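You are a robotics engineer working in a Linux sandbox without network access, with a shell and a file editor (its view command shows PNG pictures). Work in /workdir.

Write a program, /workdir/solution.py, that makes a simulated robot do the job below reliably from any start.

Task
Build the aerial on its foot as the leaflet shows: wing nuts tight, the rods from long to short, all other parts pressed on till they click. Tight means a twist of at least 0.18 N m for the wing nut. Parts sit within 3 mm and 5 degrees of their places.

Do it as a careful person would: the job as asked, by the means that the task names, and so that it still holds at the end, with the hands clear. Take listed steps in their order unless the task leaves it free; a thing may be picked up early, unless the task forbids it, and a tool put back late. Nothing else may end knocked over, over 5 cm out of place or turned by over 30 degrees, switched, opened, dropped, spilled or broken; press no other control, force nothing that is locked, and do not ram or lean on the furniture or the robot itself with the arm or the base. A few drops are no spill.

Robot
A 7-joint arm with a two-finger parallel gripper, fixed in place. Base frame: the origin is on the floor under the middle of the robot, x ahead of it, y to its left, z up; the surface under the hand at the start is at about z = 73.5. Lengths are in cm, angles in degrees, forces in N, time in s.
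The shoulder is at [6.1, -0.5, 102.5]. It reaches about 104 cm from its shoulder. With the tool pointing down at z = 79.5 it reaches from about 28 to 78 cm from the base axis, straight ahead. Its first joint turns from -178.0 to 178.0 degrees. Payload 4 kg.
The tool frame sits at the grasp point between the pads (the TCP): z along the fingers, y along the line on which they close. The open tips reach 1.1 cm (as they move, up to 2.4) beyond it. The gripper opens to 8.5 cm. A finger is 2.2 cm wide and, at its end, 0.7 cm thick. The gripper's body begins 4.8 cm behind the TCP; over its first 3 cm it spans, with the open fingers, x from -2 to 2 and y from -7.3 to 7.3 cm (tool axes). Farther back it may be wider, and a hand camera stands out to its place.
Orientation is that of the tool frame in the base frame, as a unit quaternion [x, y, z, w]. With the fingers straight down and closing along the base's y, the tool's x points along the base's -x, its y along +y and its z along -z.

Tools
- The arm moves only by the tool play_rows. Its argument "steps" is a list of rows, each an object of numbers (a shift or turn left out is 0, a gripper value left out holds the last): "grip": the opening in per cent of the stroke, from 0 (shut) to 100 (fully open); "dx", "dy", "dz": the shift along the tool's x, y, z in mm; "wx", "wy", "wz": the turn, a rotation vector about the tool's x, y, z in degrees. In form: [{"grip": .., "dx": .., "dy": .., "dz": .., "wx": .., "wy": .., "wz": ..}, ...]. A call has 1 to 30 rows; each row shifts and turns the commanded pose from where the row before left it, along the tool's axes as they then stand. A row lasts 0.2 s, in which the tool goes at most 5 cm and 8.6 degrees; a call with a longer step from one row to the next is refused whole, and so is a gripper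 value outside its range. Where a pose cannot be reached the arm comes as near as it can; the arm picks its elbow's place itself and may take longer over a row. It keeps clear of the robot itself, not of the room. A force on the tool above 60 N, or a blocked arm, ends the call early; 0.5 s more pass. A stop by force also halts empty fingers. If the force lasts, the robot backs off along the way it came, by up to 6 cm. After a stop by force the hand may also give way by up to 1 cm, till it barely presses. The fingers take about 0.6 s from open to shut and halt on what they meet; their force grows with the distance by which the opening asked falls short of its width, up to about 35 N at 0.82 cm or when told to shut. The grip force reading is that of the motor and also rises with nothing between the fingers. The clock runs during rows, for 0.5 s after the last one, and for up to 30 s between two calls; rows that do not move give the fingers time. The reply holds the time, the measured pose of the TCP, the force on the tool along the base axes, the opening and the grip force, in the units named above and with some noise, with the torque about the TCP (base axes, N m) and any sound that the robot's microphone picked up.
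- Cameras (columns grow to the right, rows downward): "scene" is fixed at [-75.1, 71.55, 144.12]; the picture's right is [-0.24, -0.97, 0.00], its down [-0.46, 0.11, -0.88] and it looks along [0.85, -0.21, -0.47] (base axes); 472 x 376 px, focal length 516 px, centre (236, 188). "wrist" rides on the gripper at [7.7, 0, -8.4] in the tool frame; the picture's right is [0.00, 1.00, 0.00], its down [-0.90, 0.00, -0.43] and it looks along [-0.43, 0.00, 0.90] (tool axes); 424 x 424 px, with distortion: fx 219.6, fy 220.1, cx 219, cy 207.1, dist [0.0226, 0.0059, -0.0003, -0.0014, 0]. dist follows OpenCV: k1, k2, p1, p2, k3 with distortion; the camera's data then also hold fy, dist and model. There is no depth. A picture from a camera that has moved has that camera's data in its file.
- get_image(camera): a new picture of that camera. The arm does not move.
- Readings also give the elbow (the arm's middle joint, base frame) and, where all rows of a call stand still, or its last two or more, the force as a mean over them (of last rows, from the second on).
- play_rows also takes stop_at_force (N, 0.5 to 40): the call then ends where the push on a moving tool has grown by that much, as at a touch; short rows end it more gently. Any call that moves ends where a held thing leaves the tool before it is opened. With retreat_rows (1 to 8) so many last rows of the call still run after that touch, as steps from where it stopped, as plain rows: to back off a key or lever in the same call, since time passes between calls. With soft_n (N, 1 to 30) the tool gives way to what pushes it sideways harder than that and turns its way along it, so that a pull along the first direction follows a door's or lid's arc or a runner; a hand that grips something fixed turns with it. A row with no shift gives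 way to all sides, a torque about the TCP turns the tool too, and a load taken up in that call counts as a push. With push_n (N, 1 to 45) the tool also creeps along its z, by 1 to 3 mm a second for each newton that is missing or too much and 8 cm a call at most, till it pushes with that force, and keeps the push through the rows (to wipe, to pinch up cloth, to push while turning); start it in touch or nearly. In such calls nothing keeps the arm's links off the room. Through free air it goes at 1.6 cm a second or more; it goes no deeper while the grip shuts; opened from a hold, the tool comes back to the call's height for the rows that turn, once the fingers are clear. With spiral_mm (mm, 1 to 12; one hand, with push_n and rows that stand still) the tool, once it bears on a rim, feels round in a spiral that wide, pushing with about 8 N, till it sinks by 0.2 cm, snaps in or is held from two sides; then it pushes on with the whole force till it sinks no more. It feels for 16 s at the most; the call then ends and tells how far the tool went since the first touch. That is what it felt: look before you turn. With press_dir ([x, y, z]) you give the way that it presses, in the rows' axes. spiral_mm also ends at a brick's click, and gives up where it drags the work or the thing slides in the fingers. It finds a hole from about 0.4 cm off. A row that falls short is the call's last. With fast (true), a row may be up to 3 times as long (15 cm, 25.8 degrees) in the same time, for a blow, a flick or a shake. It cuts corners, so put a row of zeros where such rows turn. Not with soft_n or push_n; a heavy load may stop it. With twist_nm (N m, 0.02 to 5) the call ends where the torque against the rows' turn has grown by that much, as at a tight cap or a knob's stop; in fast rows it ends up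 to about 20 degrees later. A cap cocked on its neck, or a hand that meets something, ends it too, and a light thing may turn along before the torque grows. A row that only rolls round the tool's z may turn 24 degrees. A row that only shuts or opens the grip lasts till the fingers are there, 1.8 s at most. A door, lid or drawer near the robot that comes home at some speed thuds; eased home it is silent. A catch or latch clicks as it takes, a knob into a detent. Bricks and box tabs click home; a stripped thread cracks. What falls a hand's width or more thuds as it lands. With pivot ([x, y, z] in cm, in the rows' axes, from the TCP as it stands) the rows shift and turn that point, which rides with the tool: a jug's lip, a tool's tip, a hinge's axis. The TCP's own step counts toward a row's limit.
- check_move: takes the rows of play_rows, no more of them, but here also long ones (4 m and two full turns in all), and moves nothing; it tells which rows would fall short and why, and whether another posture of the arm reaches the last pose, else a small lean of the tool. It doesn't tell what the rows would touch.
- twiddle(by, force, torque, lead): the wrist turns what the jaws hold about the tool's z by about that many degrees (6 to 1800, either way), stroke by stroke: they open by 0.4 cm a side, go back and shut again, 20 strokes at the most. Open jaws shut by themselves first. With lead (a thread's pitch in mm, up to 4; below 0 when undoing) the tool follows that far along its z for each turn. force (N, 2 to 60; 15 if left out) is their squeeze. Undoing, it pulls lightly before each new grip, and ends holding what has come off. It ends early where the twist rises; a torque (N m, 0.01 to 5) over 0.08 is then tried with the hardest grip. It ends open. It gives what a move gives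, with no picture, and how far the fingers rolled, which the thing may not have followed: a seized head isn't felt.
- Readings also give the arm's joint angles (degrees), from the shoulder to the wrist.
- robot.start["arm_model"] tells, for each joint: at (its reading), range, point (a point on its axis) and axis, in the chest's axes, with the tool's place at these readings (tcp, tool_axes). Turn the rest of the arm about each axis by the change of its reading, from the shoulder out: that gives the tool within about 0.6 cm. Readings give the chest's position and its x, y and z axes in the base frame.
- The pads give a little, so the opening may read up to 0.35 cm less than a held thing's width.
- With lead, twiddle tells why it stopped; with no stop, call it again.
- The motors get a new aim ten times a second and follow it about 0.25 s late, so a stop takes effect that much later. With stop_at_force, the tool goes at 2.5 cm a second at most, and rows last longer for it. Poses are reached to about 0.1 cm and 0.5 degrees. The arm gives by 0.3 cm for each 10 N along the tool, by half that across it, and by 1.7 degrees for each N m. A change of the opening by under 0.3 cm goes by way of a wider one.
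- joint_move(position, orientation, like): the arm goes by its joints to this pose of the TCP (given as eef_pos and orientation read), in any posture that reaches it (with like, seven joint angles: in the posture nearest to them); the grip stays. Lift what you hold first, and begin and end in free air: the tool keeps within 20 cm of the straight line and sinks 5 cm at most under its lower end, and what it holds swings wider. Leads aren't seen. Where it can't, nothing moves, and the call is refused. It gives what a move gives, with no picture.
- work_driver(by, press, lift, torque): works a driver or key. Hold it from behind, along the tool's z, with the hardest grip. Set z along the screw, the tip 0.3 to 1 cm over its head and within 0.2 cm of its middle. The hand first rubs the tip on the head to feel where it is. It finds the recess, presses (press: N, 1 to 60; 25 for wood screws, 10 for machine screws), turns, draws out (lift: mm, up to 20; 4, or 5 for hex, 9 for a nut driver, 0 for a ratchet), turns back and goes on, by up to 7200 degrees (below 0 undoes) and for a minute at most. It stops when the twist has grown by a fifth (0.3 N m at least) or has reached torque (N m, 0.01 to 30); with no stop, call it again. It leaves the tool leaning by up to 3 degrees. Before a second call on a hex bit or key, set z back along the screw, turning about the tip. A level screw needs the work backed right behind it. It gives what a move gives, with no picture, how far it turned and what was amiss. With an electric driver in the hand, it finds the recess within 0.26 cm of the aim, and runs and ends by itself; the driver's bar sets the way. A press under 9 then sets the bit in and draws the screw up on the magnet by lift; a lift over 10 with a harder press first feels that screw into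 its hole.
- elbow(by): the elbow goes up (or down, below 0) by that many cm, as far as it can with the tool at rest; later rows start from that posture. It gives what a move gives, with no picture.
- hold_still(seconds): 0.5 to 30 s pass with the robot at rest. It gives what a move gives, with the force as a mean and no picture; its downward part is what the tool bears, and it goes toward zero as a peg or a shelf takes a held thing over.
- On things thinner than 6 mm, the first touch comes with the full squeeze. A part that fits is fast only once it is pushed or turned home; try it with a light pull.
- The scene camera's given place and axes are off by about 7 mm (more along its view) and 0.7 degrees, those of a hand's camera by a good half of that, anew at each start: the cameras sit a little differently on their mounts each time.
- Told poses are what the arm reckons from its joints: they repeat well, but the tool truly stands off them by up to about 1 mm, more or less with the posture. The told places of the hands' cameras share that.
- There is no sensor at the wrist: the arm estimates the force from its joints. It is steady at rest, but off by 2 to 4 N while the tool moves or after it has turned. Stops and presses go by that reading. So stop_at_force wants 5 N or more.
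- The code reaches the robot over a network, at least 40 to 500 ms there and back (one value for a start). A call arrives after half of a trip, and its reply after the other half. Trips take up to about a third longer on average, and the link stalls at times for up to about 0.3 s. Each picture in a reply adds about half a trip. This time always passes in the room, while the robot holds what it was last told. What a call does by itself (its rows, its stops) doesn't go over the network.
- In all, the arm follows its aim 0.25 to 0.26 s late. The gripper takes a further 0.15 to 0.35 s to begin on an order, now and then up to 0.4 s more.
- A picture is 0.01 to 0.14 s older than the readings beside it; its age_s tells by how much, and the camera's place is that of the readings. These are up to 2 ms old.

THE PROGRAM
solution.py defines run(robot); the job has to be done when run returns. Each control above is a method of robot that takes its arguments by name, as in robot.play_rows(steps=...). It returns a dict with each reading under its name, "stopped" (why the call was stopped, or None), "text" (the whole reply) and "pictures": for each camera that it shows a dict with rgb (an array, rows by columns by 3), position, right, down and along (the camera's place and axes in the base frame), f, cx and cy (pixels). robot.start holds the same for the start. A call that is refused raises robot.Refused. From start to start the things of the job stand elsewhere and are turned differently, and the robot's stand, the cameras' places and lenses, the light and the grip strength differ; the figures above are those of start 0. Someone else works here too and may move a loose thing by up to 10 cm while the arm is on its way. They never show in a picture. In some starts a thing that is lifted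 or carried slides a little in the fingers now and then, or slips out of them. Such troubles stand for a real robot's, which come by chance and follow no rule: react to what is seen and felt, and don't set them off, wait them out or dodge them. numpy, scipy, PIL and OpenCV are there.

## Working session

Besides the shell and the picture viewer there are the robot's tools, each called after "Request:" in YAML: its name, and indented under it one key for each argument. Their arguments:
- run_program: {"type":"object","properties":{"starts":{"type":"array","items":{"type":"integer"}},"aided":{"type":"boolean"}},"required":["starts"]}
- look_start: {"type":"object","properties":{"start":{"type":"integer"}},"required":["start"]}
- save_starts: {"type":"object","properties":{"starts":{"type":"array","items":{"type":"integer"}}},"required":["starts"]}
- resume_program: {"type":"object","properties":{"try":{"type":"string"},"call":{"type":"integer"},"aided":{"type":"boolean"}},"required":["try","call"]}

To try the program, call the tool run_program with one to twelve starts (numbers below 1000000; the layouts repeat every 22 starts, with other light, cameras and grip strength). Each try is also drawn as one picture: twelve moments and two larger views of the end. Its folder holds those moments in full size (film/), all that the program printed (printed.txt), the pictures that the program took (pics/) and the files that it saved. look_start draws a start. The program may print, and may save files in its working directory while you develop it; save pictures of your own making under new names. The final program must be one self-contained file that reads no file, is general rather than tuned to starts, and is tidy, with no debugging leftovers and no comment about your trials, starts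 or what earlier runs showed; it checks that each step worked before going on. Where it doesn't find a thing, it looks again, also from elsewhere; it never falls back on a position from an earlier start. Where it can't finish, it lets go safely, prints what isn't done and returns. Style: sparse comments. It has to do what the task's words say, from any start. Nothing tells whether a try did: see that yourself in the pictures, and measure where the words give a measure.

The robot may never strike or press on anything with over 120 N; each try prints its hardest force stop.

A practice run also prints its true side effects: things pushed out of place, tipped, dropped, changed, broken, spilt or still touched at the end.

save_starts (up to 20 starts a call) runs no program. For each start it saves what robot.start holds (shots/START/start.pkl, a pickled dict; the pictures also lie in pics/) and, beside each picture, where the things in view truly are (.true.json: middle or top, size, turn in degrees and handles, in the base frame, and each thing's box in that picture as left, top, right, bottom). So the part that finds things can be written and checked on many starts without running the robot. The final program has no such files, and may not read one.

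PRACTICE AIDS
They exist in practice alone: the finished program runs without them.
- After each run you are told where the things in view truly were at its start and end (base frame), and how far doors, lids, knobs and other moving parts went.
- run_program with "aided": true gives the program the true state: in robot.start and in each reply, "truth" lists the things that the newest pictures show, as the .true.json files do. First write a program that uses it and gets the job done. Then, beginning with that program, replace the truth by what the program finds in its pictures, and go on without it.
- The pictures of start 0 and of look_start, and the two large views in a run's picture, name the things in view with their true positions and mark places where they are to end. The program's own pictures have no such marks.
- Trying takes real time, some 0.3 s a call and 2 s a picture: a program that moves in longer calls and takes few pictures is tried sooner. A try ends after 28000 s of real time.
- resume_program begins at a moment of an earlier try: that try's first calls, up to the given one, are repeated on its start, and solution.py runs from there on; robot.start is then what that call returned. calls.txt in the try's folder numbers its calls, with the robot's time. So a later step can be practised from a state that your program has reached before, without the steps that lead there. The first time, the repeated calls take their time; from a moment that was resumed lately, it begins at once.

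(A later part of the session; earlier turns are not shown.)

```bash
cd /workdir && cat src/c_arm.py src/e_plan.py
```

```text
# ---------------------------------------------------------------- arm

WRIST, REACH, FULL_OPEN, AWAY_FROM_MAST = 31, 72.5, 8.5, 112


class Trouble(Exception):
    """A step did not work out."""


class Refusal(Trouble):
    """The robot declined a move."""


def tip(width):
    """How far the fingertips reach beyond the TCP at this opening."""
    return np.sqrt(5.7 ** 2 - (width / 2 - .6) ** 2) - 3.3


@functools.lru_cache
def hand_boxes(width):
    """Pads, links, body, wrist and cameras, in the tool frame."""
    w, t = width / 2, tip(width)
    boxes = [box((-1.1, s * w, t - 3.8), (1.1, s * (w + .72), t)) for s in SIDES]
    for s in SIDES:
        knuckle = (0, s * (5.6 + .16 * w), -6.4 - .56 * w)
        boxes += [box((-.8, s * (w + .7), t - 5), (.8, s * (w + 1.45), t - 1)),
                  bar((0, s * (w + 1.6), t - 4.7), knuckle, 1.4, .75),
                  bar((0, s * (w + .7), t - 4), (0, s * 1.3, -7.7), 1.95, .55)]
    return np.array(boxes + [box((-2, -6.3 - .24 * w, -9.5), (2, 6.3 + .24 * w, -5.8)),
                             box((-2, -3, -7), (2, 3, -4.8)),
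                             box((-3.8, -4.2, -14), (3.8, 4.2, -7.5)),
                             box((-4.6, -4.6, -36), (4.6, 4.6, -14)),
                             box((4, -4.7, -17.5), (8, 4.7, -13.5)),
                             pose((7.7, 0, -8.5), -25.5 * Y) @ box((-4.5, -2.2, -3), (2.2, 2.2, .4))])


def pointing_down(place, yaw, pitch=0):
    """A tool pose whose camera looks towards yaw."""
    return pose(place, yaw * Z) @ turn((180 - pitch) * Y)


class Arm:
    def __init__(self, robot):
        self.robot, self.reading = robot, robot.start
        self.snaps = self.pops = 0
        self.camera, self.barred = Camera(), []
        model = robot.start['arm_model']
        chest = frame(robot.start['chest position'], *robot.start['chest axes'][1:])
        self.zero = np.array(model['at'])
        self.limits = np.transpose(model['range']) - np.outer(SIDES, (14, 8, 14, 4, 14, 6, 15))
        self.limits[:, 0] = -AWAY_FROM_MAST, AWAY_FROM_MAST
        self.hinges = apply(chest, model['point'])
        self.axes = unit(model['axis'] @ chest[:3, :3].T)
        self.tool_at_zero = chest @ frame(model['tcp'], *model['tool_axes'][1:])
        self.shoulder = np.r_[self.hinges[0, :2], self.hinges[1, 2]]
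        self.aim = self.pose
        self.eye = inv(self.pose) @ told_place(robot.start['pictures']['wrist'])

    @property
    def pose(self):
        return pose(self.reading['eef_pos'], Rotation.from_quat(self.reading['orientation']).as_rotvec(degrees=True))

    @property
    def width(self):
        return self.reading['width']

    @property
    def squeeze(self):
        return self.reading['gripper_force']

    @property
    def joints(self):
        return np.array(self.reading['joint angles'])

    @property
    def wound(self):
        """How far a tool that points down is turned anticlockwise from having its camera on the far side."""
        return wrap(bearing(self.pose[:3, 0]) - bearing(self.wrist(self.pose)))

    def forward(self, joints):
        """The tool's pose at these joint angles, and the Jacobian there."""
        T, hinges, axes = np.eye(4), [], []
        for hinge, axis, by in zip(self.hinges, self.axes, joints - self.zero):
            hinges.append(apply(T, hinge))
            axes.append(T[:3, :3] @ axis)
            T = T @ turn_about(hinge, by * axis)
        T = T @ self.tool_at_zero
        return T, np.c_[np.cross(axes, T[:3, 3] - hinges), 30 * np.array(axes)].T

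    def solve(self, T, joints):
        """Joint angles for T that keep the third one as given."""
        for _ in range(25):
            now, jacobian = self.forward(joints)
            error = np.r_[T[:3, 3] - now[:3, 3], 30 * np.radians(rotation_of(T @ inv(now)))]
            if norm(error) < .05:
                return wrap(joints)
            jacobian[:, 2] = 0
            step = np.degrees(jacobian.T @ np.linalg.solve(jacobian @ jacobian.T + np.eye(6), error))
            joints = joints + step * min(1, 25 / abs(step).max())
        return None

    def wrist(self, T):
        return T[:3, 3] - WRIST * T[:3, 2] - self.shoulder

    def reaches(self, T):
        wrist = self.wrist(T)
        return norm(wrist) < REACH and norm(wrist[:2]) > 26

    def pulled_in(self, T):
        """T, moved towards the robot as far as its reach demands."""
        wrist = self.wrist(T)
        excess = norm(wrist[:2]) - np.sqrt((REACH - .7) ** 2 - wrist[2] ** 2)
        return pose(-max(excess, 0) * unit(wrist * (1, 1, 0))) @ T

    def posture(self, T):
        """Joint angles for T with the elbow up and the joints clear of their stops, or None."""
        heading, options = bearing(self.wrist(T)), []
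        for third in (0, -15, 15, -30, 30, -45, 45):
            joints = self.solve(T, np.array([heading, 40, third, 80, 0, 60, bearing(T[:3, 0]) - heading]))
            spare = -1 if joints is None else np.minimum(joints - self.limits[0], self.limits[1] - joints).min()
            if spare > 0 and self.allows(joints):
                options.append((abs(third) - 3 * min(spare, 8), joints))
            if spare > 8 and options:
                break
        return min(options, key=first, default=(0, None))[1]

    def allows(self, joints):
        at_mast = joints[1] < 46 and joints[0] > 84 + .3 * joints[1]
        return not at_mast and all(abs(joints - q).max() > 12 for q in self.barred)

    def listen(self, reply):
        heard = str(reply.get('heard', ''))
        self.snaps += heard.count('snap')
        self.pops += heard.count('pop')
        return reply

    def call(self, name, **arguments):
        """Runs one of the robot's controls and returns why it stopped, if it did."""
        try:
            self.reading = self.listen(getattr(self.robot, name)(**arguments))
        except self.robot.Refused as why:
            raise Refusal(f'a move was refused ({why})') from None
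        return self.reading['stopped']

    def play(self, way, **options):
        """Plays the rows that lead through these poses and returns why it stopped, if it did."""
        steps = [inv(A) @ B for A, B in zip(way, way[1:])]
        rows = [dict(zip(('dx', 'dy', 'dz', 'wx', 'wy', 'wz'), np.r_[10 * D[:3, 3], rotation_of(D)].tolist()))
                for D in steps]
        for i in range(0, len(rows), 30):
            stopped = self.call('play_rows', steps=rows[i:i + 30], **options)
            if stopped:
                break
        self.aim = self.pose if stopped or apart(self.pose, way[-1])[0] > 1 else way[-1]
        return stopped

    def go(self, *poses, step=3.5):
        stopped = self.play(stepped([self.aim, *poses], step))
        if stopped or apart(self.pose, poses[-1])[0] > 1:
            raise Trouble(stopped or 'a move fell short')

    def roll(self, degrees, place, step=22.6, **options):
        """Rolls the tool about its fingers on its way to a place."""
        T, shares = self.aim, np.linspace(0, 1, int(abs(degrees) / step) + 2)
        return self.play([pose(s * (place - T[:3, 3])) @ T @ turn(s * degrees * Z) for s in shares], **options)

    def jump(self, T, joints):
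        """Goes to T by the joints, in stages where the tool would stray far, and by rows where that is refused."""
        halfway = (self.joints + joints) / 2
        middle = self.forward(halfway)[0]
        if apart(middle, between(self.pose, T, .5))[0] > 14 or middle[2, 3] < min(self.pose[2, 3], T[2, 3]) - 3:
            self.jump(middle, halfway)
            return self.jump(T, joints)
        try:
            stopped = self.call('joint_move', position=T[:3, 3].tolist(), like=joints.tolist(),
                                orientation=Rotation.from_matrix(T[:3, :3]).as_quat().tolist())
        except Refusal:
            log('refused', self.joints, joints) #DEV
            self.barred = [joints, *self.barred[:5]]
            return self.go(*[self.forward(q)[0] for q in np.linspace(self.joints, joints, 8)[1:-1]], T)
        self.aim = self.pose if stopped else T
        if stopped:
            raise Trouble(stopped)

    def feel(self, shift, step=.1):
        """Shifts the tool till it meets something; returns the way that is left."""
        way, end, before, snaps = unit(shift), pose(shift) @ self.aim, np.inf, self.snaps
        while True:
            stopped = self.play(stepped([self.aim, end], step), stop_at_force=5.5 + 5 * step)
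            left = (end - self.pose)[:3, 3] @ way
            if not stopped:
                return left
            if 'as much as was asked' not in stopped:
                raise Trouble(stopped)
            self.aim = pose(-left * way) @ end
            # The force reading is noisy, so only a second stop at the same place counts.
            if left > before - .04 or left < .02 or self.snaps > snaps:
                return left
            before = left

    def sink(self, height, step=.1):
        return self.feel((height - self.aim[2, 3]) * Z, step)

    def grip(self, width):
        """Orders this opening, waits till the fingers stand and returns the opening reached."""
        before = np.inf
        for _ in range(4):
            self.call('play_rows', steps=[{'grip': float(min(100 * width / FULL_OPEN, 100))}])
            squeezing = width < self.width and self.squeeze > 12
            if abs(self.width - width) < .08 or abs(self.width - before) < .03 or squeezing:
                break
            before = self.width
        return self.width

    def shot(self, carried=()):
        picture = self.listen(self.robot.get_image(camera='wrist'))['pictures']['wrist']
        tool = told_place(picture) @ inv(self.eye)
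        return Shot(picture, self.camera, tool, hand_boxes(self.width)[:-3], [p.boxes for p in carried])


# ---------------------------------------------------------------- planning

SAFE_HEIGHT, STAND_OFF, LIFT = 14.5, 5., 2.5
STRAIGHT_OUT = [pose(-LIFT * Z)]


class Grasp:
    """A way to hold a part: the tool's pose in the part's frame and the width between the pads.

    play: by how much that width may shrink as the part swings round between them.
    way_out: the poses, from the tool's own, through which the part is drawn clear.
    """

    def __init__(self, hold, width, cost=0., play=0.):
        self.hold, self.width, self.cost, self.play = hold, width, cost, play
        self.opening, self.way_out, self.for_mounting = None, STRAIGHT_OUT, False

    def holds(self, width):
        return abs(width - self.width) < .35 if self.for_mounting else .2 < width < self.width + .75

    def fits(self, shape):
        """Whether the open hand clears a shape and the shut pads get a good bite of it."""
        clear = gap(self.hold @ hand_boxes(self.width + .8), shape.solids, .3) > .1
        bite = box((-1.1, -self.width / 2 - 1, -1), (1.1, self.width / 2 + 1, tip(self.width - self.play)))
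        return clear and gap(self.hold @ bite[None], shape.solids) < -.35

    def hand(self, spare):
        """The pads when shut, then the whole hand when open by so much more, pads first."""
        return joined([hand_boxes(self.width - self.play)[:2], hand_boxes(self.width + spare)])


def mounting_grasps(kind):
    middle, axis, width = kind.grips[0]
    return [Grasp(frame((*middle[:2], kind.tips + tip(width)), s * axis, -Z), width) for s in SIDES]


def awkwardness(slant):
    return slant / 50 + (slant / 45) ** 3


def leanings(axis, down):
    """Directions for the fingers, square to a closing axis, each with its cost."""
    straight = unit(down - axis * (axis @ down))
    ways = [apply(turn(pitch * axis), straight) for pitch in range(-70, 71, 10)]
    return [(z, awkwardness(angle(z, down)) + max(angle(z, down) - 52, 0)) for z in ways if z @ down > .3]


def slanting_grasps(kind, up):
    """Grasps on a part's faces and round its tubes, from all sides that face up."""
    grips = [(*grip, (.6, .3, 0, -.3, -.8, -1.3)) for grip in kind.grips]
    grips += [(np.array(middle), apply(turn(a * Y), X), width, (.6, .4, .22))
              for middle, width in kind.tubes for a in range(0, 180, 9)]
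    for middle, axis, width, depths in grips:
        lever = norm(middle - kind.shape.middle)
        for (z, effort), depth, s in itertools.product(leanings(axis, -up), depths, SIDES):
            hold = frame(middle + (depth - tip(width)) * z, s * axis, z)
            yield Grasp(hold, width, lever / 3 + effort + 3 * (.7 - depth))


def low_grasps(kind, up):
    """Grasps with the pads' lowest corners just above the ground, also askew to the part's faces."""
    rim, grips = kind.shape.corners, kind.grips + [(np.array(m), unit(np.cross(Y, up)), w) for m, w in kind.tubes]
    thinnest = min(width for _, axis, width in grips if abs(axis @ up) < .72)
    grips = [(middle, unit(axis - up * (axis @ up)), width, 3.2 + norm(middle - kind.shape.middle) / 3, 0)
             for middle, axis, width in grips if abs(axis @ up) < .28]
    for axis in circle(24, up)[:12] if norm(np.ptp(rim, axis=0)) < 8.5 else ():
        middle, width = (rim.min(0) + rim.max(0)) / 2, round(np.ptp(rim @ axis), 1)
        middle = middle + ((rim @ axis).min() + width / 2 - middle @ axis) * axis
        grips.append((middle, axis, width, 20, width - thinnest))
    for middle, axis, width, cost, play in grips:
        corner = middle + ((rim @ up).min() + .13 - middle @ up) * up
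        for (z, effort), s, short in itertools.product(leanings(axis, -up), SIDES, (0, .8)):
            edge, ahead = unit(np.round([up - z * (z @ up), z - up * (z @ up)], 6))
            hold = frame(corner + 1.1 * edge - short * ahead - tip(width - play) * z, s * axis, z)
            yield Grasp(hold, width, cost + effort + 10 * short, play)


@functools.lru_cache(4)
def moving_grasps(kind, up):
    """All grasps of a part that has this direction up, each with the height of its lowest point."""
    up = unit(np.array(up))
    grasps = itertools.chain(mounting_grasps(kind), slanting_grasps(kind, up), low_grasps(kind, up))
    return [(g, lowest(upended(up) @ g.hold @ g.hand(.8))) for g in grasps if g.hold[:3, 2] @ up < -.3]


@functools.lru_cache(20000)
def release(kind, grasp):
    """The best way to let go of a part held so: its cost and the part's pose over level ground."""
    hand, back, options = corners(grasp.hold @ grasp.hand(.8)), -grasp.hold[:3, 2], []
    middle, rim = kind.shape.middle, kind.shape.middle - kind.shape.corners
    for up, slant in itertools.product(kind.ups[kind.ups @ back > -.1], (0, 13, 25)):
        top, beyond = (apply(turn(unit(np.cross(up, back)) * a), up) for a in (slant, slant + 12))
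        height = max(*rim @ top, ((middle - hand) @ top).max() + .13)
        fall, falls_right = height - max(rim @ up), not slant or max(rim @ beyond) > max(rim @ top)
        if fall < 1 and height < 2.8 and falls_right:
            cost = angle(up, Z) / 6 + slant / 8 + 2 * fall + awkwardness(angle(top, back))
            options.append((cost, raised(upended(top), height - middle @ top)))
    return min(options, key=first, default=(np.inf, None))


def backed(T, distance):
    return T @ pose(-distance * Z)


def swept(poses, boxes, step=2.5):
    return joined([T @ boxes for T in stepped(poses, step)])


def finished_aerial(steps=len(LEAFLET)):
    return [Part(kind, pose(seat)) for kind, seat in LEAFLET[:steps]]


class Planner:
    def __init__(self, arm, bench):
        self.arm, self.bench, self.failed = arm, bench, []

    def avoid(self, T):
        """Rules out, for a while, a tool pose in which the fingers did not get hold of a part."""
        self.failed = [T, T @ turn(180 * Z), *self.failed[:8]]

    def above(self, T, load):
        """T backed off along the fingers till the load is at a height that is safe to travel at."""
        rise = max(self.bench.level + SAFE_HEIGHT - lowest(T @ load), 0)
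        back = min(rise / -T[2, 2], 15)
        return self.arm.pulled_in(raised(backed(T, back), rise + back * T[2, 2]))

    def lookouts(self, T):
        """Poses above T and off to its sides, for other angles of view."""
        hand = hand_boxes(self.arm.width)
        above = self.above(T, hand)
        views = [self.arm.pulled_in(pose(8 * s * unit(T[:3, 1] * (1, 1, 0))) @ above) for s in SIDES]
        views.sort(key=lambda V: abs(norm(self.arm.wrist(V)) - 50))
        free = [V for V in views if gap(swept([V, above], hand), self.bench.fixtures()) > 1.5]
        return [V for V in free if self.arm.posture(V) is not None] + [above]

    def route(self, T, load):
        """Poses and joint angles that lead to T by joint moves, clear of everything."""
        arm, here, fixtures = self.arm, self.arm.pose, self.bench.fixtures()
        middle = between(here, T, .5)[:3, 3] - arm.shoulder
        hub = arm.shoulder + 48 * unit(middle * (1, 1, 0)) + middle[2] * Z
        detours = [[], [moved_to(here, T[:3, 3])], [moved_to(T, here[:3, 3])], [moved_to(here, hub), moved_to(T, hub)]]
        for height, detour in itertools.product((0, 7, 14), detours):
            poses = [arm.pulled_in(raised(V, height)) for V in detour] + [T]
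            postures = [arm.posture(V) for V in poses]
            if all(q is not None for q in postures):
                way = joined([arm.forward(q)[0] @ load for a, b in zip([arm.joints, *postures], postures)
                              for q in np.linspace(a, b, int(abs(b - a).max() / 4) + 3)[1:-1]])
                if gap(way, fixtures, 1.) > .6 and lowest(way) > self.bench.level + 6:
                    return list(zip(poses, postures))
        raise Trouble('the arm finds no free way')

    def opening(self, part, grasp, but, mounted=None, room=.6):
        """How wide the fingers can open to take or leave the part with this grasp; 0 if they cannot."""
        arm, bench, T = self.arm, self.bench, part.pose @ grasp.hold
        if not (arm.reaches(T) and arm.reaches(backed(T, STAND_OFF))) or any(near(T, F, .5, 15) for F in self.failed):
            return 0
        ground, fixtures, clutter = bench.ground(), bench.fixtures(mounted), bench.clutter(but)
        if gap(T @ grasp.hand(.8), joined([ground, fixtures, clutter]), .2) < .1:
            return 0
        above = self.above(T, joined([inv(T) @ part.boxes, grasp.hand(0)]))
        for spare in (2.4, 1.6, 1.1, .8):
            if grasp.width + spare < FULL_OPEN and gap(T @ grasp.hand(spare), ground, .2) > .1:
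                pads, body = (swept([above, backed(T, STAND_OFF), T], b) for b in np.split(grasp.hand(spare), [4]))
                if (gap(body, fixtures, 2.) > room and gap(pads, fixtures, .3) > .15
                        and gap(joined([pads, body]), clutter, .7) > spare / 4):
                    return grasp.width + spare if all(arm.posture(V) is not None for V in (T, above)) else 0
        return 0

    def comes_clear(self, part, grasp, but, mounted=None, room=.6):
        """Whether part and hand get out and up without coming nearer to things than is safe, or than they are."""
        T = part.pose @ grasp.hold
        held, way = inv(T) @ part.boxes, [T @ step for step in grasp.way_out]
        way.append(self.above(way[-1], joined([held, grasp.hand(0)])))
        for boxes, step in ((held, 1), (grasp.hand(0), 2.5)):
            for things, least in ((self.bench.fixtures(mounted), room), (self.bench.clutter(but), .1)):
                if gap(swept(way, boxes, step), things, 2.) < min(least, gap(T @ boxes, things, 2.) - .15):
                    return False
        return len(way) == 2 or all(self.arm.reaches(V) and self.arm.posture(V) is not None for V in way[1:])

    def direct(self, part, but, mounted=None, room=.6):
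        """The grasp that lets the part go straight onto the aerial, if it can be had."""
        grasps = mounting_grasps(part.kind) if part.flat and part.pose[2, 2] > .999 else []
        for grasp in grasps:
            T = part.pose @ grasp.hold
            grasp.opening, grasp.for_mounting = self.opening(part, grasp, but, mounted, room), True
            # The camera is best on the far side, or for the boom on the side of its mounting holes.
            grasp.cost = -grasp.hold[0, 0] * 9 if part.kind is boom else -T[:3, 0] @ unit(self.arm.wrist(T))
        grasps = [g for g in grasps if g.opening and self.comes_clear(part, g, but, mounted, room)]
        return min(grasps, key=lambda g: g.cost - g.opening, default=None)

    def ways_out(self, T):
        """Ways to draw a part clear: back along the fingers, or else aside from under the aerial."""
        yield STRAIGHT_OUT
        for distance, way in itertools.product((4, 8), circle(8) @ self.bench.foot[:3, :3].T):
            yield [inv(T) @ pose(.6 * Z + share * distance * way) @ T for share in (.1, 1)]

    def for_moving(self, part, tilt=180, tries=None):
        """A grasp with which the part can be laid down in the open, as upright as may be and within this tilt."""
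        kind, ground, options = part.kind, self.bench.floor(part), []
        for grasp, low in moving_grasps(kind, tuple(part.pose[2, :3].round(3))):
            T = part.pose @ grasp.hold
            if part.pose[2, 3] + low > ground + .1 and self.arm.reaches(T):
                cost, lying = release(kind, grasp)
                if lying is not None and angle(lying[2, :3], Z) <= tilt:
                    options.append((cost + grasp.cost - .3 * T[:3, 0] @ unit(self.arm.wrist(T)), grasp))
        grasps = (copy.copy(grasp) for _, grasp in sorted(options, key=first) if grasp.fits(kind.shape))
        for grasp in itertools.islice(grasps, tries):
            grasp.opening = self.opening(part, grasp, part)
            for grasp.way_out in self.ways_out(part.pose @ grasp.hold) if grasp.opening else ():
                if self.comes_clear(part, grasp, part):
                    return grasp
        return None

    def obstacle(self, part):
        """The loose part that keeps the fingers from this one, if any."""
        loose, self.bench.loose = self.bench.loose, []
        grasp = self.for_moving(part)
        self.bench.loose = loose
        if not grasp:
            return None
        T = part.pose @ grasp.hold
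        way = swept([T, backed(T, STAND_OFF)], joined([grasp.hand(.8), inv(T) @ part.boxes]))
        return min((p for p in loose if p is not part), key=lambda p: gap(p.boxes, way), default=None)

    def overhung(self, part):
        """Whether the aerial would keep the hand from a part by the time it is needed."""
        kinds = [kind for kind, _ in LEAFLET]
        aerial = finished_aerial(kinds.index(part.kind) + kinds.count(part.kind) - 1)
        under = gap(raised(part.boxes, 7), self.bench.aerial(aerial), 10.) < 9
        return under and part.kind is not boom and not part.put_aside and not self.direct(part, part, aerial, 1.2)

    def landed(self, part):
        """The part as it comes to lie when it is let go just over the board."""
        T = part.kind.levelled(part.pose)
        return Part(part.kind, raised(T, self.bench.level - lowest(T @ part.kind.shape.solids)))

    def handy(self, part, aerial, room):
        """Whether a part can be mounted from where it lies, or else be turned further up."""
        tilt = angle(part.pose[2, :3], Z)
        if tilt < 45:
            return self.direct(part, None, aerial, room)
        return part.kind is boom or self.for_moving(part, tilt - 45, 8)

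    def places(self, kind, grasp, aerial, room):
        """Poses on the board where a held part can be let go with so much room round it, the best first."""
        bench, here, lying = self.bench, self.arm.pose, release(kind, grasp)[1]
        things = joined([bench.fixtures(aerial), bench.clutter()])
        spots = apply(bench.board, [(u, v, 1) for u in np.linspace(-.92, .92, 33) for v in np.linspace(-.6, .8, 11)])
        spots = [s for s in spots if 34 < norm((s - self.arm.shoulder)[:2]) < 67]
        spots.sort(key=lambda s: .08 * norm(s - here[:3, 3]) - .4 * min(bench.inside(s).min(), 10)
                   - gap(box(s, s + (.1, .1, 12))[None], things, 7.))
        turns = sorted((turn(a * Z) @ lying for a in range(0, 360, 15)), key=lambda P: apart(P @ grasp.hold, here)[1])
        for spot, P in itertools.product(spots[:180], turns):
            part = Part(kind, pose(spot) @ P)
            clear = bench.inside(corners(part.boxes)).min() > -4 and gap(part.boxes, things) > room
            if clear and self.opening(part, grasp, None) and self.comes_clear(part, grasp, None):
                yield part

    def free_place(self, kind, grasp):
        """Where to lay a held part so that it can be taken again, if possible at any later step."""
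        mounted = self.bench.mounted
        later = mounted if kind is boom else finished_aerial()
        for aerial, room in ((later, 2.5), (later, 1.3), (mounted, 1.3), (mounted, .4)):
            for part in itertools.islice(self.places(kind, grasp, aerial, room), 150):
                if room < 1 or self.handy(self.landed(part), aerial, room - .5):
                    return part.pose
        raise Trouble(f'there is no free place for the {kind.name}')
```

```bash
cd /workdir && cat src/d_parts.py
```

```text
# ---------------------------------------------------------------- parts

class Kind:
    """How one sort of part looks, may lie, can be held and goes on.

    cues: blobs, each with the point of the part that it marks. rests: the part's directions
    that may point up. grips: middle, closing axis and width; the first is used to mount it,
    with the fingertips at height tips. tubes: middle and width of round places to hold it by.
    stroke: how far above its seat it can first touch. fallen: what shows of it on its side.
    lines: the ends of its long, straight stretches.
    """

    def __init__(self, name, shape, cues, rests, grips, tips, stroke, clicks=False, tubes=(), fallen=None, lines=()):
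        self.name, self.shape, self.cues, self.rests = name, shape, cues, rests
        self.grips = [(np.array(middle, float), axis, width) for middle, axis, width in grips]
        self.tips, self.stroke, self.clicks = tips, stroke, clicks
        self.tubes, self.fallen, self.lines = tubes, fallen or shape, lines
        self.ups = np.unique([up * (s, s, 1) for up in rests for s in SIDES], axis=0)

    def look(self, T):
        return self.shape if T[2, 2] > .7 else self.fallen

    def levelled(self, T):
        """T, turned about the part's middle into the nearest way to lie."""
        return T @ turn_about(self.shape.middle, swing(max(self.ups, key=T[2, :3].dot), T[2, :3]))


def rod_kind(name, length, ends=8):
    tubes = [((0, y, ROD_AXIS), .7) for out in np.arange(3.4, length / 2 - .5, 1.9) for y in (-out, out)]
    legs = [(.4 * s * X, Y, 2.2) for s in SIDES]
    return Kind(name, rod_shape(length, ends), [(BLACK, 1.4 * Z)], (Z, X, -Z), [(1.5 * Z, X, 1.8), *legs],
                tips=1.05, stroke=.85, clicks=True, tubes=tubes,
                lines=[[(0, s * y, ROD_AXIS) for y in (1.8, 6.2)] for s in SIDES])


saddle = Kind('saddle', SADDLE, [(BLUE, .5 * Z)], (Z, unit(.2 * Y - Z), -Z, X),
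              [(.4 * Z, X, 3.6), (.4 * Z, Y, 7)], tips=.15, stroke=4.3)
boom = Kind('boom', BOOM, [(RED, (19.6, 0, 1))], (Z, Y, -Y),
            [((u, 0, .75), axis, 1.5) for u in (-1.8, -5.5, 3.5, -9, 7) for axis in (Y, Z)], tips=.3, stroke=2.,
            fallen=FALLEN_BOOM, lines=[[(u, s * .75, 1.2) for u in (9, 18)] for s in SIDES])
plate = Kind('clamp plate', PLATE, [(HOLE, (0, 2.5, .9))], (Z, X),
             [(.45 * Z, X, 2.2), (.45 * Z, Y, 7), (.45 * Z, Z, .9)], tips=.18, stroke=2.)
nut = Kind('wing nut', NUT, [(HOLE, Z), (STEEL, Z), (GREY, Z)],
           unit(np.array([Z, -Z, (.24, .965, -.11), (-.24, .965, -.11), (0, .89, -.45)])),
           [(1.5 * Z, X, 2.95), (.7 * Z, Y, 1.35), (.85 * Z, Z, 1.7)], tips=.45, stroke=1.1, fallen=FALLEN_NUT)
dipole = Kind('dipole', DIPOLE, [(PALE, 1.8 * Z)], (Z, -Z, X), [(1.7 * Z, X, 3.6)], tips=1.05, stroke=.85,
              clicks=True, tubes=[((x, y, 1.22), .6) for x in (-1.4, 1.4) for y in (-8, -4.2, 4.2, 8)],
              lines=[[(x, s * y, 1.22) for y in (2.8, 8)] for x in (-1.4, 1.4) for s in SIDES])
balun = Kind('balun', BALUN, [(GREEN, Z)], (Z, X, Y, -Z),
             [(Z, X, 1.9), (Z, Y, 2.9), (Z, Z, 2)], tips=1.15, stroke=.9, clicks=True)
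cover = Kind('cover', COVER, [(ORANGE, .75 * Z)], (Z, X, Y, -Z),
             [(.75 * Z, X, 3.6), (.75 * Z, Y, 4.6)], tips=.3, stroke=1.1, clicks=True)
reflector = rod_kind('reflector', 25)
long_rod = rod_kind('long rod', 18)
medium_rod = rod_kind('medium rod', 15.5)
short_rod = rod_kind('short rod', 13)
any_rod = rod_kind('rod', 11, ends=0)
RODS = reflector, long_rod, medium_rod, short_rod
FAMILIES = (saddle,), (cover,), (balun,), (boom,), RODS, (dipole,), (plate,), (nut,)

# The leaflet's steps: each part and its seat in the foot's frame, x towards the red cap.
LEAFLET = [(saddle, (0, 0, 6.6)), (boom, (0, 0, 7.4)), (plate, (0, 0, 8.9)),
           (nut, (0, -2.5, 9.8)), (nut, (0, 2.5, 9.8)),
           (dipole, (-14.2, 0, 8.07)), (reflector, (-20, 0, 8.07)),
           (balun, (-14.2, 0, 9.67)), (cover, (-14.2, 0, 10.57)),
           (long_rod, (-8.8, 0, 8.07)), (long_rod, (-4.6, 0, 8.07)),
           (medium_rod, (4.6, 0, 8.07)), (medium_rod, (9, 0, 8.07)),
           (short_rod, (13.4, 0, 8.07)), (short_rod, (17.8, 0, 8.07))]


def family_of(kind):
    return next(family for family in FAMILIES if kind in family)


def typical(family):
    return any_rod if family is RODS else family[0]


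def centred(shape, T, shots, slack, blockers=()):
    """The best of several fits along a rod, going by the edges that cross it."""
    fits = [Fit(shape, T @ pose(y * Y), shots, slack, blockers, (3, 2, 2)) for y in (0, -.35, .35, -.7, .7)]
    return max(fits, key=lambda fit: fit.crosswise)


def rod_by_length(kinds, T, shots, slack, blockers=()):
    """The kind of rod that goes on just as far as the tube's edges do."""
    lines = Fit(ROD_GAUGE, T, shots, slack, blockers, (2, 2)).lines
    out, clear = np.hstack([(abs(o.points[:, 1]), o.weight) for o in lines])
    usual = clear[out < 6].sum() / max((out < 6).sum(), 1)
    return max(kinds, key=lambda kind: (clear - .55 * usual)[out < kind.shape.corners[:, 1].max()].sum())


class Part:
    def __init__(self, kind, T, score=1., flat=True):
        self.kind, self.pose, self.score, self.flat = kind, T, score, flat
        self.put_aside = False

    @property
    def boxes(self):
        return self.pose @ self.kind.shape.solids

    @property
    def middle(self):
        return apply(self.pose, self.kind.shape.middle)


# ---------------------------------------------------------------- bench

TABLE_HEIGHT = 73.5
DOUBTFUL, LIKELY, SURE = .36, .48, .6
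ALL_TILTS = [0 * Z, *28 * circle(6), *50 * circle(8)]
STAND = box((-25, -15, 0), (15, 15, 108))


def largest_patch(mask, points):
    mask = cv2.morphologyEx(mask.astype(np.uint8), cv2.MORPH_OPEN, np.ones((3, 3)))
    contours = cv2.findContours(mask, cv2.RETR_EXTERNAL, cv2.CHAIN_APPROX_SIMPLE)[0]
    contour = max(contours, key=cv2.contourArea, default=np.zeros((1, 1, 2), int))[:, 0]
    return points[contour[:, 1], contour[:, 0], :2].astype(np.float32)


class Bench:
    """What is known of the board, the leaflet, the aerial and the loose parts."""

    def __init__(self):
        self.level = TABLE_HEIGHT + BOARD_THICKNESS
        self.foot, self.board, self.surveys = None, None, 0
        self.leaflet, self.mounted, self.loose, self.carried, self.mistaken = [], [], [], [], []

    @property
    def todo(self):
        return [(kind, place) for kind, place in LEAFLET
                if not any(p.kind is kind and np.allclose(p.pose[:3, 3], place) for p in self.mounted)]

    @property
    def rods_left(self):
        return [kind for kind in RODS if kind in dict(self.todo)]

    def landmarks(self):
        """Shapes, their poses on the foot and what hides them; the last shows best how the foot is turned."""
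        parts = [p for p in self.mounted if p.kind in (saddle, boom)][-1:]
        return [(FOOT, np.eye(4), joined([p.boxes for p in self.mounted])),
                *[(p.kind.shape, p.pose, joined([q.boxes for q in self.mounted if q is not p])) for p in parts]]

    def spot_foot(self, shot):
        shape, base, hiding = self.landmarks()[-1]
        fits = []
        for seed in blobs(shot, DISC, self.level + 1):
            facing = bearing(seed) - 90 if self.foot is None else bearing(self.foot[:3, 0])
            rough = Fit(FOOT, slid(FOOT, pose(seed - Z, facing * Z), shot, 3.5)[1], [shot])
            if rough.overall > .25:
                turns = [rough.pose @ turn(yaw * Z) for yaw in range(-90, 90, 3)]
                T = max((slid(shape, T @ base, shot, .4, [T @ hiding]) for T in turns), key=first)[1]
                fit = Fit(shape, T, [shot], FLAT, [T @ inv(base) @ hiding])
                fits.append((fit.score * min(rough.share / .7, 1), fit.pose @ inv(base)))
        score, T = max(fits, key=first, default=(0, None))
        log('foot', *[f[0] for f in fits]) #DEV
        self.foot = T if score > LIKELY else self.foot
        return score > LIKELY

    def track_foot(self, shot):
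        """Follows small shifts of the foot; tells whether it is still about where it was."""
        for shape, base, hiding in self.landmarks():
            blockers = [self.foot @ hiding]
            fit = Fit(shape, slid(shape, self.foot @ base, shot, .8, blockers)[1], [shot], FLAT, blockers)
            log('track', fit.overall, fit.share, delta(inv(self.foot @ base) @ fit.pose)) #DEV
            if fit.share > .25 and fit.overall < DOUBTFUL:
                return False
        if fit.share > .25:
            self.foot = fit.pose @ inv(base)
        return True

    def sits(self, part, shots):
        """Whether the shots agree with a part being in its place on the aerial."""
        T = self.foot @ part.pose
        fit = Fit(part.kind.shape, T, shots, FLAT, [self.aerial([p for p in self.mounted if p is not part])])
        log('sits', part.kind.name, fit.overall, fit.share, delta(inv(T) @ fit.pose)) #DEV
        least = .55 if part.kind in (balun, cover) else .3  # the bare dipole shows some of their edges too
        return fit.share < .3 or fit.overall > least and near(T, fit.pose, .3, 5)

    def map_board(self, shot):
        """Finds the board's edges and the leaflet that stands behind it."""
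        blockers = [self.aerial()]
        guess = max((slid(BOARD, self.foot @ turn(a * Z), shot, 10, blockers) for a in range(-15, 16)), key=first)[1]
        fit = Fit(BOARD, guess, [shot], FLAT, blockers, (6, 4, 3, 2, 2))
        log('board', fit.score, fit.share, delta(inv(self.foot) @ fit.pose)) #DEV
        if fit.score < DOUBTFUL:
            raise Trouble("the board's edges are not seen")
        frame, half = fit.pose, BOARD.corners.max(0)[:2]
        self.board = frame @ BOARD.solids[0]

        points, tone = shot.from_above(self.level, 62, .3)
        tone, flat = blur(tone, .7), apply(inv(frame), points)
        seen = shot.sees(points.reshape(-1, 3)).reshape(tone.shape[:2])
        paper = seen & (tone[..., 0] > -.2) & (tone[..., 1] > .04) & (abs(flat[..., 1] - half[1] - 11) < 10)
        rim = cv2.approxPolyDP(cv2.convexHull(largest_patch(paper & (abs(flat[..., 0]) < half[0]), flat)), 1, True)
        edges = [(a, b) for a, b in zip(rim[:, 0], np.roll(rim[:, 0], -1, 0)) if abs(b[0] - a[0]) > 25]
        whole_side = half * (-1, 1) + (0, 3), half + (0, 3)
        a, b = min(edges, key=lambda e: e[0][1] + e[1][1], default=whole_side)
        foot = frame @ pose((*(a + b) / 2, 0), wrap(bearing(b - a), 180) * Z)
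        reach = norm(b - a) / 2 + 1
        self.leaflet = [[foot @ turn(-28 * X) @ box((-reach, 0, -1), (reach, 15, 30))]]

    def inside(self, points):
        """How far points lie inside the board's edges, along its length and its width."""
        return (1 - abs(apply(inv(self.board), points)[..., :2])) * norm(self.board[:3, :2], axis=0)

    def levels(self, point):
        inside = self.inside(point).min()
        on_foot = norm((point - self.foot[:3, 3])[:2]) < 7.5
        options = (0, inside > -2), (-BOARD_THICKNESS, inside < 2), (DISC_HEIGHT, on_foot)
        return [self.level + z for z, possible in options if possible]

    def floor(self, part):
        """The lowest height that a part can reach down to where it lies."""
        return self.level - BOARD_THICKNESS * (self.inside(corners(part.boxes)).min() < 2)

    def ground(self):
        table = self.board @ box((-2, -1.1, -5), (2, 4, -1))
        return np.array([self.board, table])

    def aerial(self, mounted=None):
        parts = self.mounted if mounted is None else mounted
        return self.foot @ joined([FOOT.solids, *[p.boxes for p in parts]])

    def fixtures(self, mounted=None):
        return joined([[STAND], *self.leaflet, *([] if self.foot is None else [self.aerial(mounted)])])

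    def clutter(self, but=None):
        return joined([p.boxes for p in self.loose if p is not but])

    def on_record(self, kind):
        return [p for p in self.loose if p.kind is kind]

    def wanted(self, kinds):
        """How many parts of these kinds are still to be mounted and not on record."""
        needed = sum(kind in kinds for kind, _ in self.todo)
        return needed - sum(p.kind in kinds for p in self.loose + self.carried)

    def search(self, shots, other_shots=(), least=LIKELY):
        """Puts the missing parts that the shots show on record."""
        for family in FAMILIES:
            self.search_for(family, shots, other_shots, least)

    def search_for(self, family, shots, other_shots, least, thorough=False):
        if self.wanted(family) > 0:
            found = self.spot(family, self.wanted(family), shots, other_shots, thorough)
            log('search', *found) if found else 0 #DEV
            self.loose += [p for p in found if p.score > least]

    def review(self, shot, near):
        """Strikes parts near a point from the record where the shot shows them gone."""
        for part in list(self.loose):
            if 0 < norm(part.middle - near) < 17:
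                blockers = [self.fixtures(), self.clutter(part)]
                fit = Fit(part.kind.look(part.pose), part.pose, [shot], FLAT, blockers, (4, 2))
                if fit.share > .7 and fit.score < DOUBTFUL - .08:
                    log('gone', part, fit.score) #DEV
                    self.loose.remove(part)

    def doubt(self, part):
        self.loose.remove(part)
        self.mistaken.append(part)

    def confirm(self, part, shots):
        """Measures a part afresh; strikes it from the record if it is not there."""
        family, blockers = family_of(part.kind), [self.fixtures(), self.clutter(part)]
        guesses = [slid(typical(family).look(part.pose), part.pose, shots[0], .7, blockers)[1]]
        anchor = part.kind.shape.middle
        if part.kind is boom:
            upright = guesses[0] @ turn_about(anchor, swing(Z, guesses[0][2, :3]))
            along = [slid(BOOM, upright @ pose(u * X), shots[0], .7, blockers) for u in range(-9, 10)]
            guesses += [max(along, key=first)[1], upright @ turn_about(anchor, 90 * X)]
        else:
            seed = apply(guesses[0], anchor)
            guesses += self.guesses(typical(family), seed, anchor, shots[0], blockers, self.leans(part.kind, seed))
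        found = self.identify(family, [part.pose, *guesses], shots, blockers)
        log('confirm', part, found) #DEV
        if found.score < DOUBTFUL:
            self.doubt(part)
            return False
        vars(part).update(vars(found))
        return True

    def on_bench(self, point, overhang=0):
        along, across = self.inside(point) + overhang
        return along > -25 and across > (-14 if apply(inv(self.board), point)[1] > 0 else .2)

    def seeds(self, kind, shots):
        """Blobs on the bench that hint at a kind: each one's place, its anchor, its shot and the tilts to try."""
        seeds = [(norm((seed - shot.place[:3, 3])[:2]) + 100 * (cue is GREY), seed, anchor, shot)
                 for shot in shots for cue, anchor in kind.cues for seed in blobs(shot, cue, self.level + 1)]
        return [(seed, anchor, shot, self.leans(kind, seed)) for _, seed, anchor, shot in sorted(seeds, key=first)]

    def odd_seeds(self, kind, shots):
        """The same for blobs at any height on which several shots agree: a part may hang on the aerial."""
        seeds, known = [], joined([self.fixtures(), self.clutter()])
        for cue, anchor in kind.cues:
            rays = [(shot, seed) for shot in shots for seed in blobs(shot, cue, self.level + 6)]
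            eyes, ends = np.reshape([(shot.place[:3, 3], seed) for shot, seed in rays], (-1, 2, 3)).swapaxes(0, 1)
            for shot, seed in rays:
                line = np.array([shot.at_height(seed, self.level + height) for height in np.arange(0, 14, .4)])
                votes = np.exp(-2 * (np.cross(line[:, None] - eyes, unit(ends - eyes)) ** 2).sum(2)).sum(1)
                seed = line[votes.argmax()]
                if votes.max() > 1.3 and self.on_bench(seed) and gap(cube(seed, .2), bulky(known), .1) > 0:
                    seeds.append((norm(seed - shot.place[:3, 3]) / 15 - votes.max(), seed, anchor, shot))
        return [(*seed[1:], ALL_TILTS) for seed in sorted(seeds, key=first)[:14]]

    def perches(self, kind, shots, known):
        """Rows of places near the aerial where a part's anchor may be: behind each blob, and along the boom."""
        heights = self.level + np.arange(0, 15, .6)
        rows = [np.array([shot.at_height(seed, z) for z in heights]) for shot in shots
                for seed in blobs(shot, kind.cues[0][0], self.level + 6)
                if shot.sees(shot.at_height(seed, self.level)[None], [known])[0]]
        rows = [row[norm((row - self.foot[:3, 3])[:, :2], axis=1) < (42 if kind is boom else 28)] for row in rows]
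        beside = [(u, v, 9.3) for u in np.arange(-22, 20, .4) for v in (-1.8, 0, 1.8)]
        return [row for row in rows if len(row)] + np.split(apply(self.foot, beside), 9) * (kind is dipole)

    def slants(self, kind, shots):
        """Rough poses of a long part at any slant, by streaks that nothing known explains; the best first."""
        anchor, options = np.array(kind.cues[0][1]), []
        lines = np.array([np.linspace(a, b, 4) for a, b in kind.lines]) - anchor
        hinge = unit(np.cross(lines[0, -1] - lines[0, 0], Z))
        turns = np.array([turn(yaw * Z) @ turn(pitch * hinge) for pitch in range(-36 * (kind is boom), 80, 6)
                          for yaw in np.arange(0, 360, 6 / np.cos(np.radians(pitch)))])
        lines = np.einsum('nij,lpj->nlpi', turns[:, :3, :3], lines)
        known = joined([self.aerial()[len(FOOT.solids):], self.clutter()])
        streaks = [(shot, shot.streaks(self.board, known)) for shot in shots]
        for places in self.perches(kind, shots, known):
            matches = [shot.follows(streak, places[:, None, None, None] + lines).clip(0)
                       for shot, streak in streaks if shot.sees(places).any()]
            if matches[1:]:
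                match = np.sqrt(np.sum(matches, 0) - .7 * np.max(matches, 0)).sum(2)
                i, j = np.unravel_index(match.argmax(), match.shape)
                options.append((match.max(), pose(places[i]) @ turns[j] @ pose(-anchor)))
        return [T for _, T in sorted(options, key=first, reverse=True)]

    def rolls(self, kind, T, shots, blockers):
        """The likeliest poses of a long part that has about this pose, but for a roll about its length."""
        pivot, axis = np.mean(kind.lines, (0, 1)), unit(np.subtract(*kind.lines[0]))
        poses = [T @ turn_about(pivot, roll * axis) for roll in range(-180, 180, 30)]
        return [P for _, P in sorted((shifted(kind.shape, P, shots, blockers) for P in poses), key=first)[-4:]]

    def spot_slanted(self, family, shots):
        kind, blockers = typical(family), [self.fixtures(), self.clutter()]
        for T in self.slants(kind, shots)[:6]:
            views = sorted(shots, key=lambda s: -Outline(kind.shape, T, s, blockers).share)[:4]
            yield self.identify(family, self.rolls(kind, T, views, blockers), views, blockers)

    def spot(self, family, count, shots, other_shots, thorough=False):
        found, tried, kind = [], np.zeros((0, 3)), typical(family)
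        seeds = self.seeds(kind, shots)
        if thorough and kind.lines:
            found = list(self.spot_slanted(family, shots))
        elif thorough:
            seeds = self.odd_seeds(kind, shots) + seeds
        for seed, anchor, shot, tilts in seeds:
            sure = [p.boxes for p in found if p.score > SURE]
            blockers = [self.fixtures(), self.clutter(), *sure]
            if len(sure) >= count:
                break
            if (norm(tried - seed, axis=1) < .6).sum() > 1 or not self.on_bench(seed, norm(anchor[:2])):
                continue
            if shot.sees(shot.at_height(seed, seed[2] - (tilts is not ALL_TILTS)) + .35 * circle(4), blockers).all():
                tried = np.vstack([tried, seed])
                others = [s for s in (*shots, *other_shots) if s is not shot and s.sees(seed[None], blockers)[0]]
                views = [shot] + sorted(others, key=lambda s: norm(s.place[:3, 3] - seed))[:2]
                guesses = self.guesses(kind, seed, anchor, shot, blockers, tilts)
                part = self.identify(family, guesses, views, blockers)
                errors = sum(p.kind in family and norm(p.middle - part.middle) < 1.5 for p in self.mistaken)
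                part.score = DOUBTFUL + (part.score - DOUBTFUL) * .4 ** errors
                found.append(part)
        kept = []
        for part in sorted(found, key=lambda p: -p.score):
            rivals = [p.boxes for p in self.loose if p.kind in family or p.score > part.score - .15]
            rivals = joined([*rivals, *[p.boxes for p in kept]])
            if part.score > DOUBTFUL and gap(part.boxes, rivals) > -.25 and gap(part.boxes, bulky(self.aerial())) > -.6:
                kept.append(part)
        self.spare = kept[count:] #DEV
        return kept[:count]

    def leans(self, kind, seed):
        """Tilts worth trying, as rotation vectors: a short part may lean on the board's edge or on the disc."""
        inside, from_foot = self.inside(seed), (seed - self.foot[:3, 3]) * (1, 1, 0)
        k = inside.argmin()
        edges = (inside[k], self.board[:3, k] * apply(inv(self.board), seed)[k]), (norm(from_foot) - 7.5, from_foot)
        return [0 * Z] + [lean * np.cross(Z, unit(outward)) for distance, outward in edges for lean in (17, 34)
                          if abs(distance) < 2.5 and kind in (saddle, balun, cover)]

    def guesses(self, kind, seed, anchor, shot, blockers, tilts):
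        """Rough poses of a part whose anchor shows at the seed, for each way it may lie."""
        span, best = norm(kind.shape.corners - anchor, axis=1).max(), []
        for up, lean in itertools.product(kind.rests, tilts):
            half_turn = abs(up[2]) == 1 and not np.any(anchor[:2])
            tried = []
            for yaw in np.arange(0, 180 if half_turn else 360, np.clip(30 / span, 2, 12)):
                T = turn(lean) @ turn(yaw * Z) @ upended(up)
                height = apply(T, anchor)[2] - apply(T, kind.shape.corners)[:, 2].min()
                place = seed if seed[2] > self.level + 4 else shot.at_height(seed, np.mean(self.levels(seed)) + height)
                tried.append(slid(kind.look(T), moved_to(T, place - apply(T, anchor)), shot, .6, blockers))
            best.append(max(tried, key=first))
        matches = sorted(map(first, best))[-7:]
        least = max(.7 * matches[-1], matches[0])
        return [T for i, (match, T) in enumerate(best) if match >= max(.22, least if i else .4 * matches[-1])]

    def could_lie(self, shape, T):
        """Whether a part in this pose has ground under its middle and is not sunk into it."""
        ground, under = joined([self.ground(), self.aerial([])]), apply(T, shape.middle)
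        under[2] = apply(T, shape.corners)[:, 2].min()
        return gap(cube(under, .3), ground) < .1 and gap(T @ shape.solids, ground) > -.3

    def could_lean(self, kind, T, blockers):
        """Whether a part in this pose has the board's edge or another thing to lean on."""
        boxes = T @ (self.rods_left[0] if kind is any_rod else kind).shape.solids
        inside = self.inside(corners(boxes)).min(1)
        propped = inside.min() < .5 and inside.max() > -.5 or gap(boxes, joined(blockers)) < .4
        things = joined([self.ground(), *blockers])
        return propped and gap(boxes, things) < .6 and gap(T @ kind.shape.solids, bulky(things)) > -.35

    def settle(self, kind, guess, shots, blockers):
        """The best fit near a guess, resting on level ground unless it clearly leans, and how odd it is."""
        shape = kind.look(guess)
        free = Fit(shape, ranged(shape, guess, shots, blockers), shots, FREE, blockers, (6, 4, 3, 3, 2, 2))
        starts = [T for T in (free.pose, guess) if max(kind.ups @ T[2, :3]) > np.cos(np.radians(12))]
        fits = [(free, .04 if self.could_lean(kind, free.pose, blockers) else .3)]
        for T in starts[:1]:
            level = kind.levelled(T)
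            for z in self.levels(apply(T, shape.middle)):
                lying = lifted(shape, level, shots[0], z - apply(level, shape.corners)[:, 2].min())
                flat = Fit(shape, lying, shots, FLAT, blockers, (3, 2, 2))
                fits.append((flat, 0 if self.could_lie(shape, flat.pose) else .15))
        fit, oddness = max(fits, key=lambda f: f[0].score - f[1])
        return fit, oddness + .03 * (fit.pose[2, 2] < .7)

    def identify(self, family, guesses, shots, blockers):
        """The part of a family that explains the shots best, with a score from 0 to 1."""
        if not guesses:
            return Part(family[0], np.eye(4), 0)
        settled = [self.settle(typical(family), T, shots, blockers) for T in guesses]
        rough, oddness = max(settled, key=lambda s: s[0].rank - s[1])
        merit, slack = rough.score - oddness, rough.slack
        kind, T = family[0], rough.pose
        if family is RODS and merit > DOUBTFUL:
            T = centred(any_rod.shape, T, shots, slack, blockers).pose
            kind = rod_by_length(self.rods_left, T, shots, slack, blockers)
        fit = Fit(kind.look(T), T, shots, slack, blockers, (2, 2))
        part = Part(kind, fit.pose, merit * min(fit.share / .7, 1), slack is FLAT)
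        part.pose = raised(part.pose, max(self.floor(part) - lowest(part.boxes), 0))
        part.fit = fit #DEV
        return part
```

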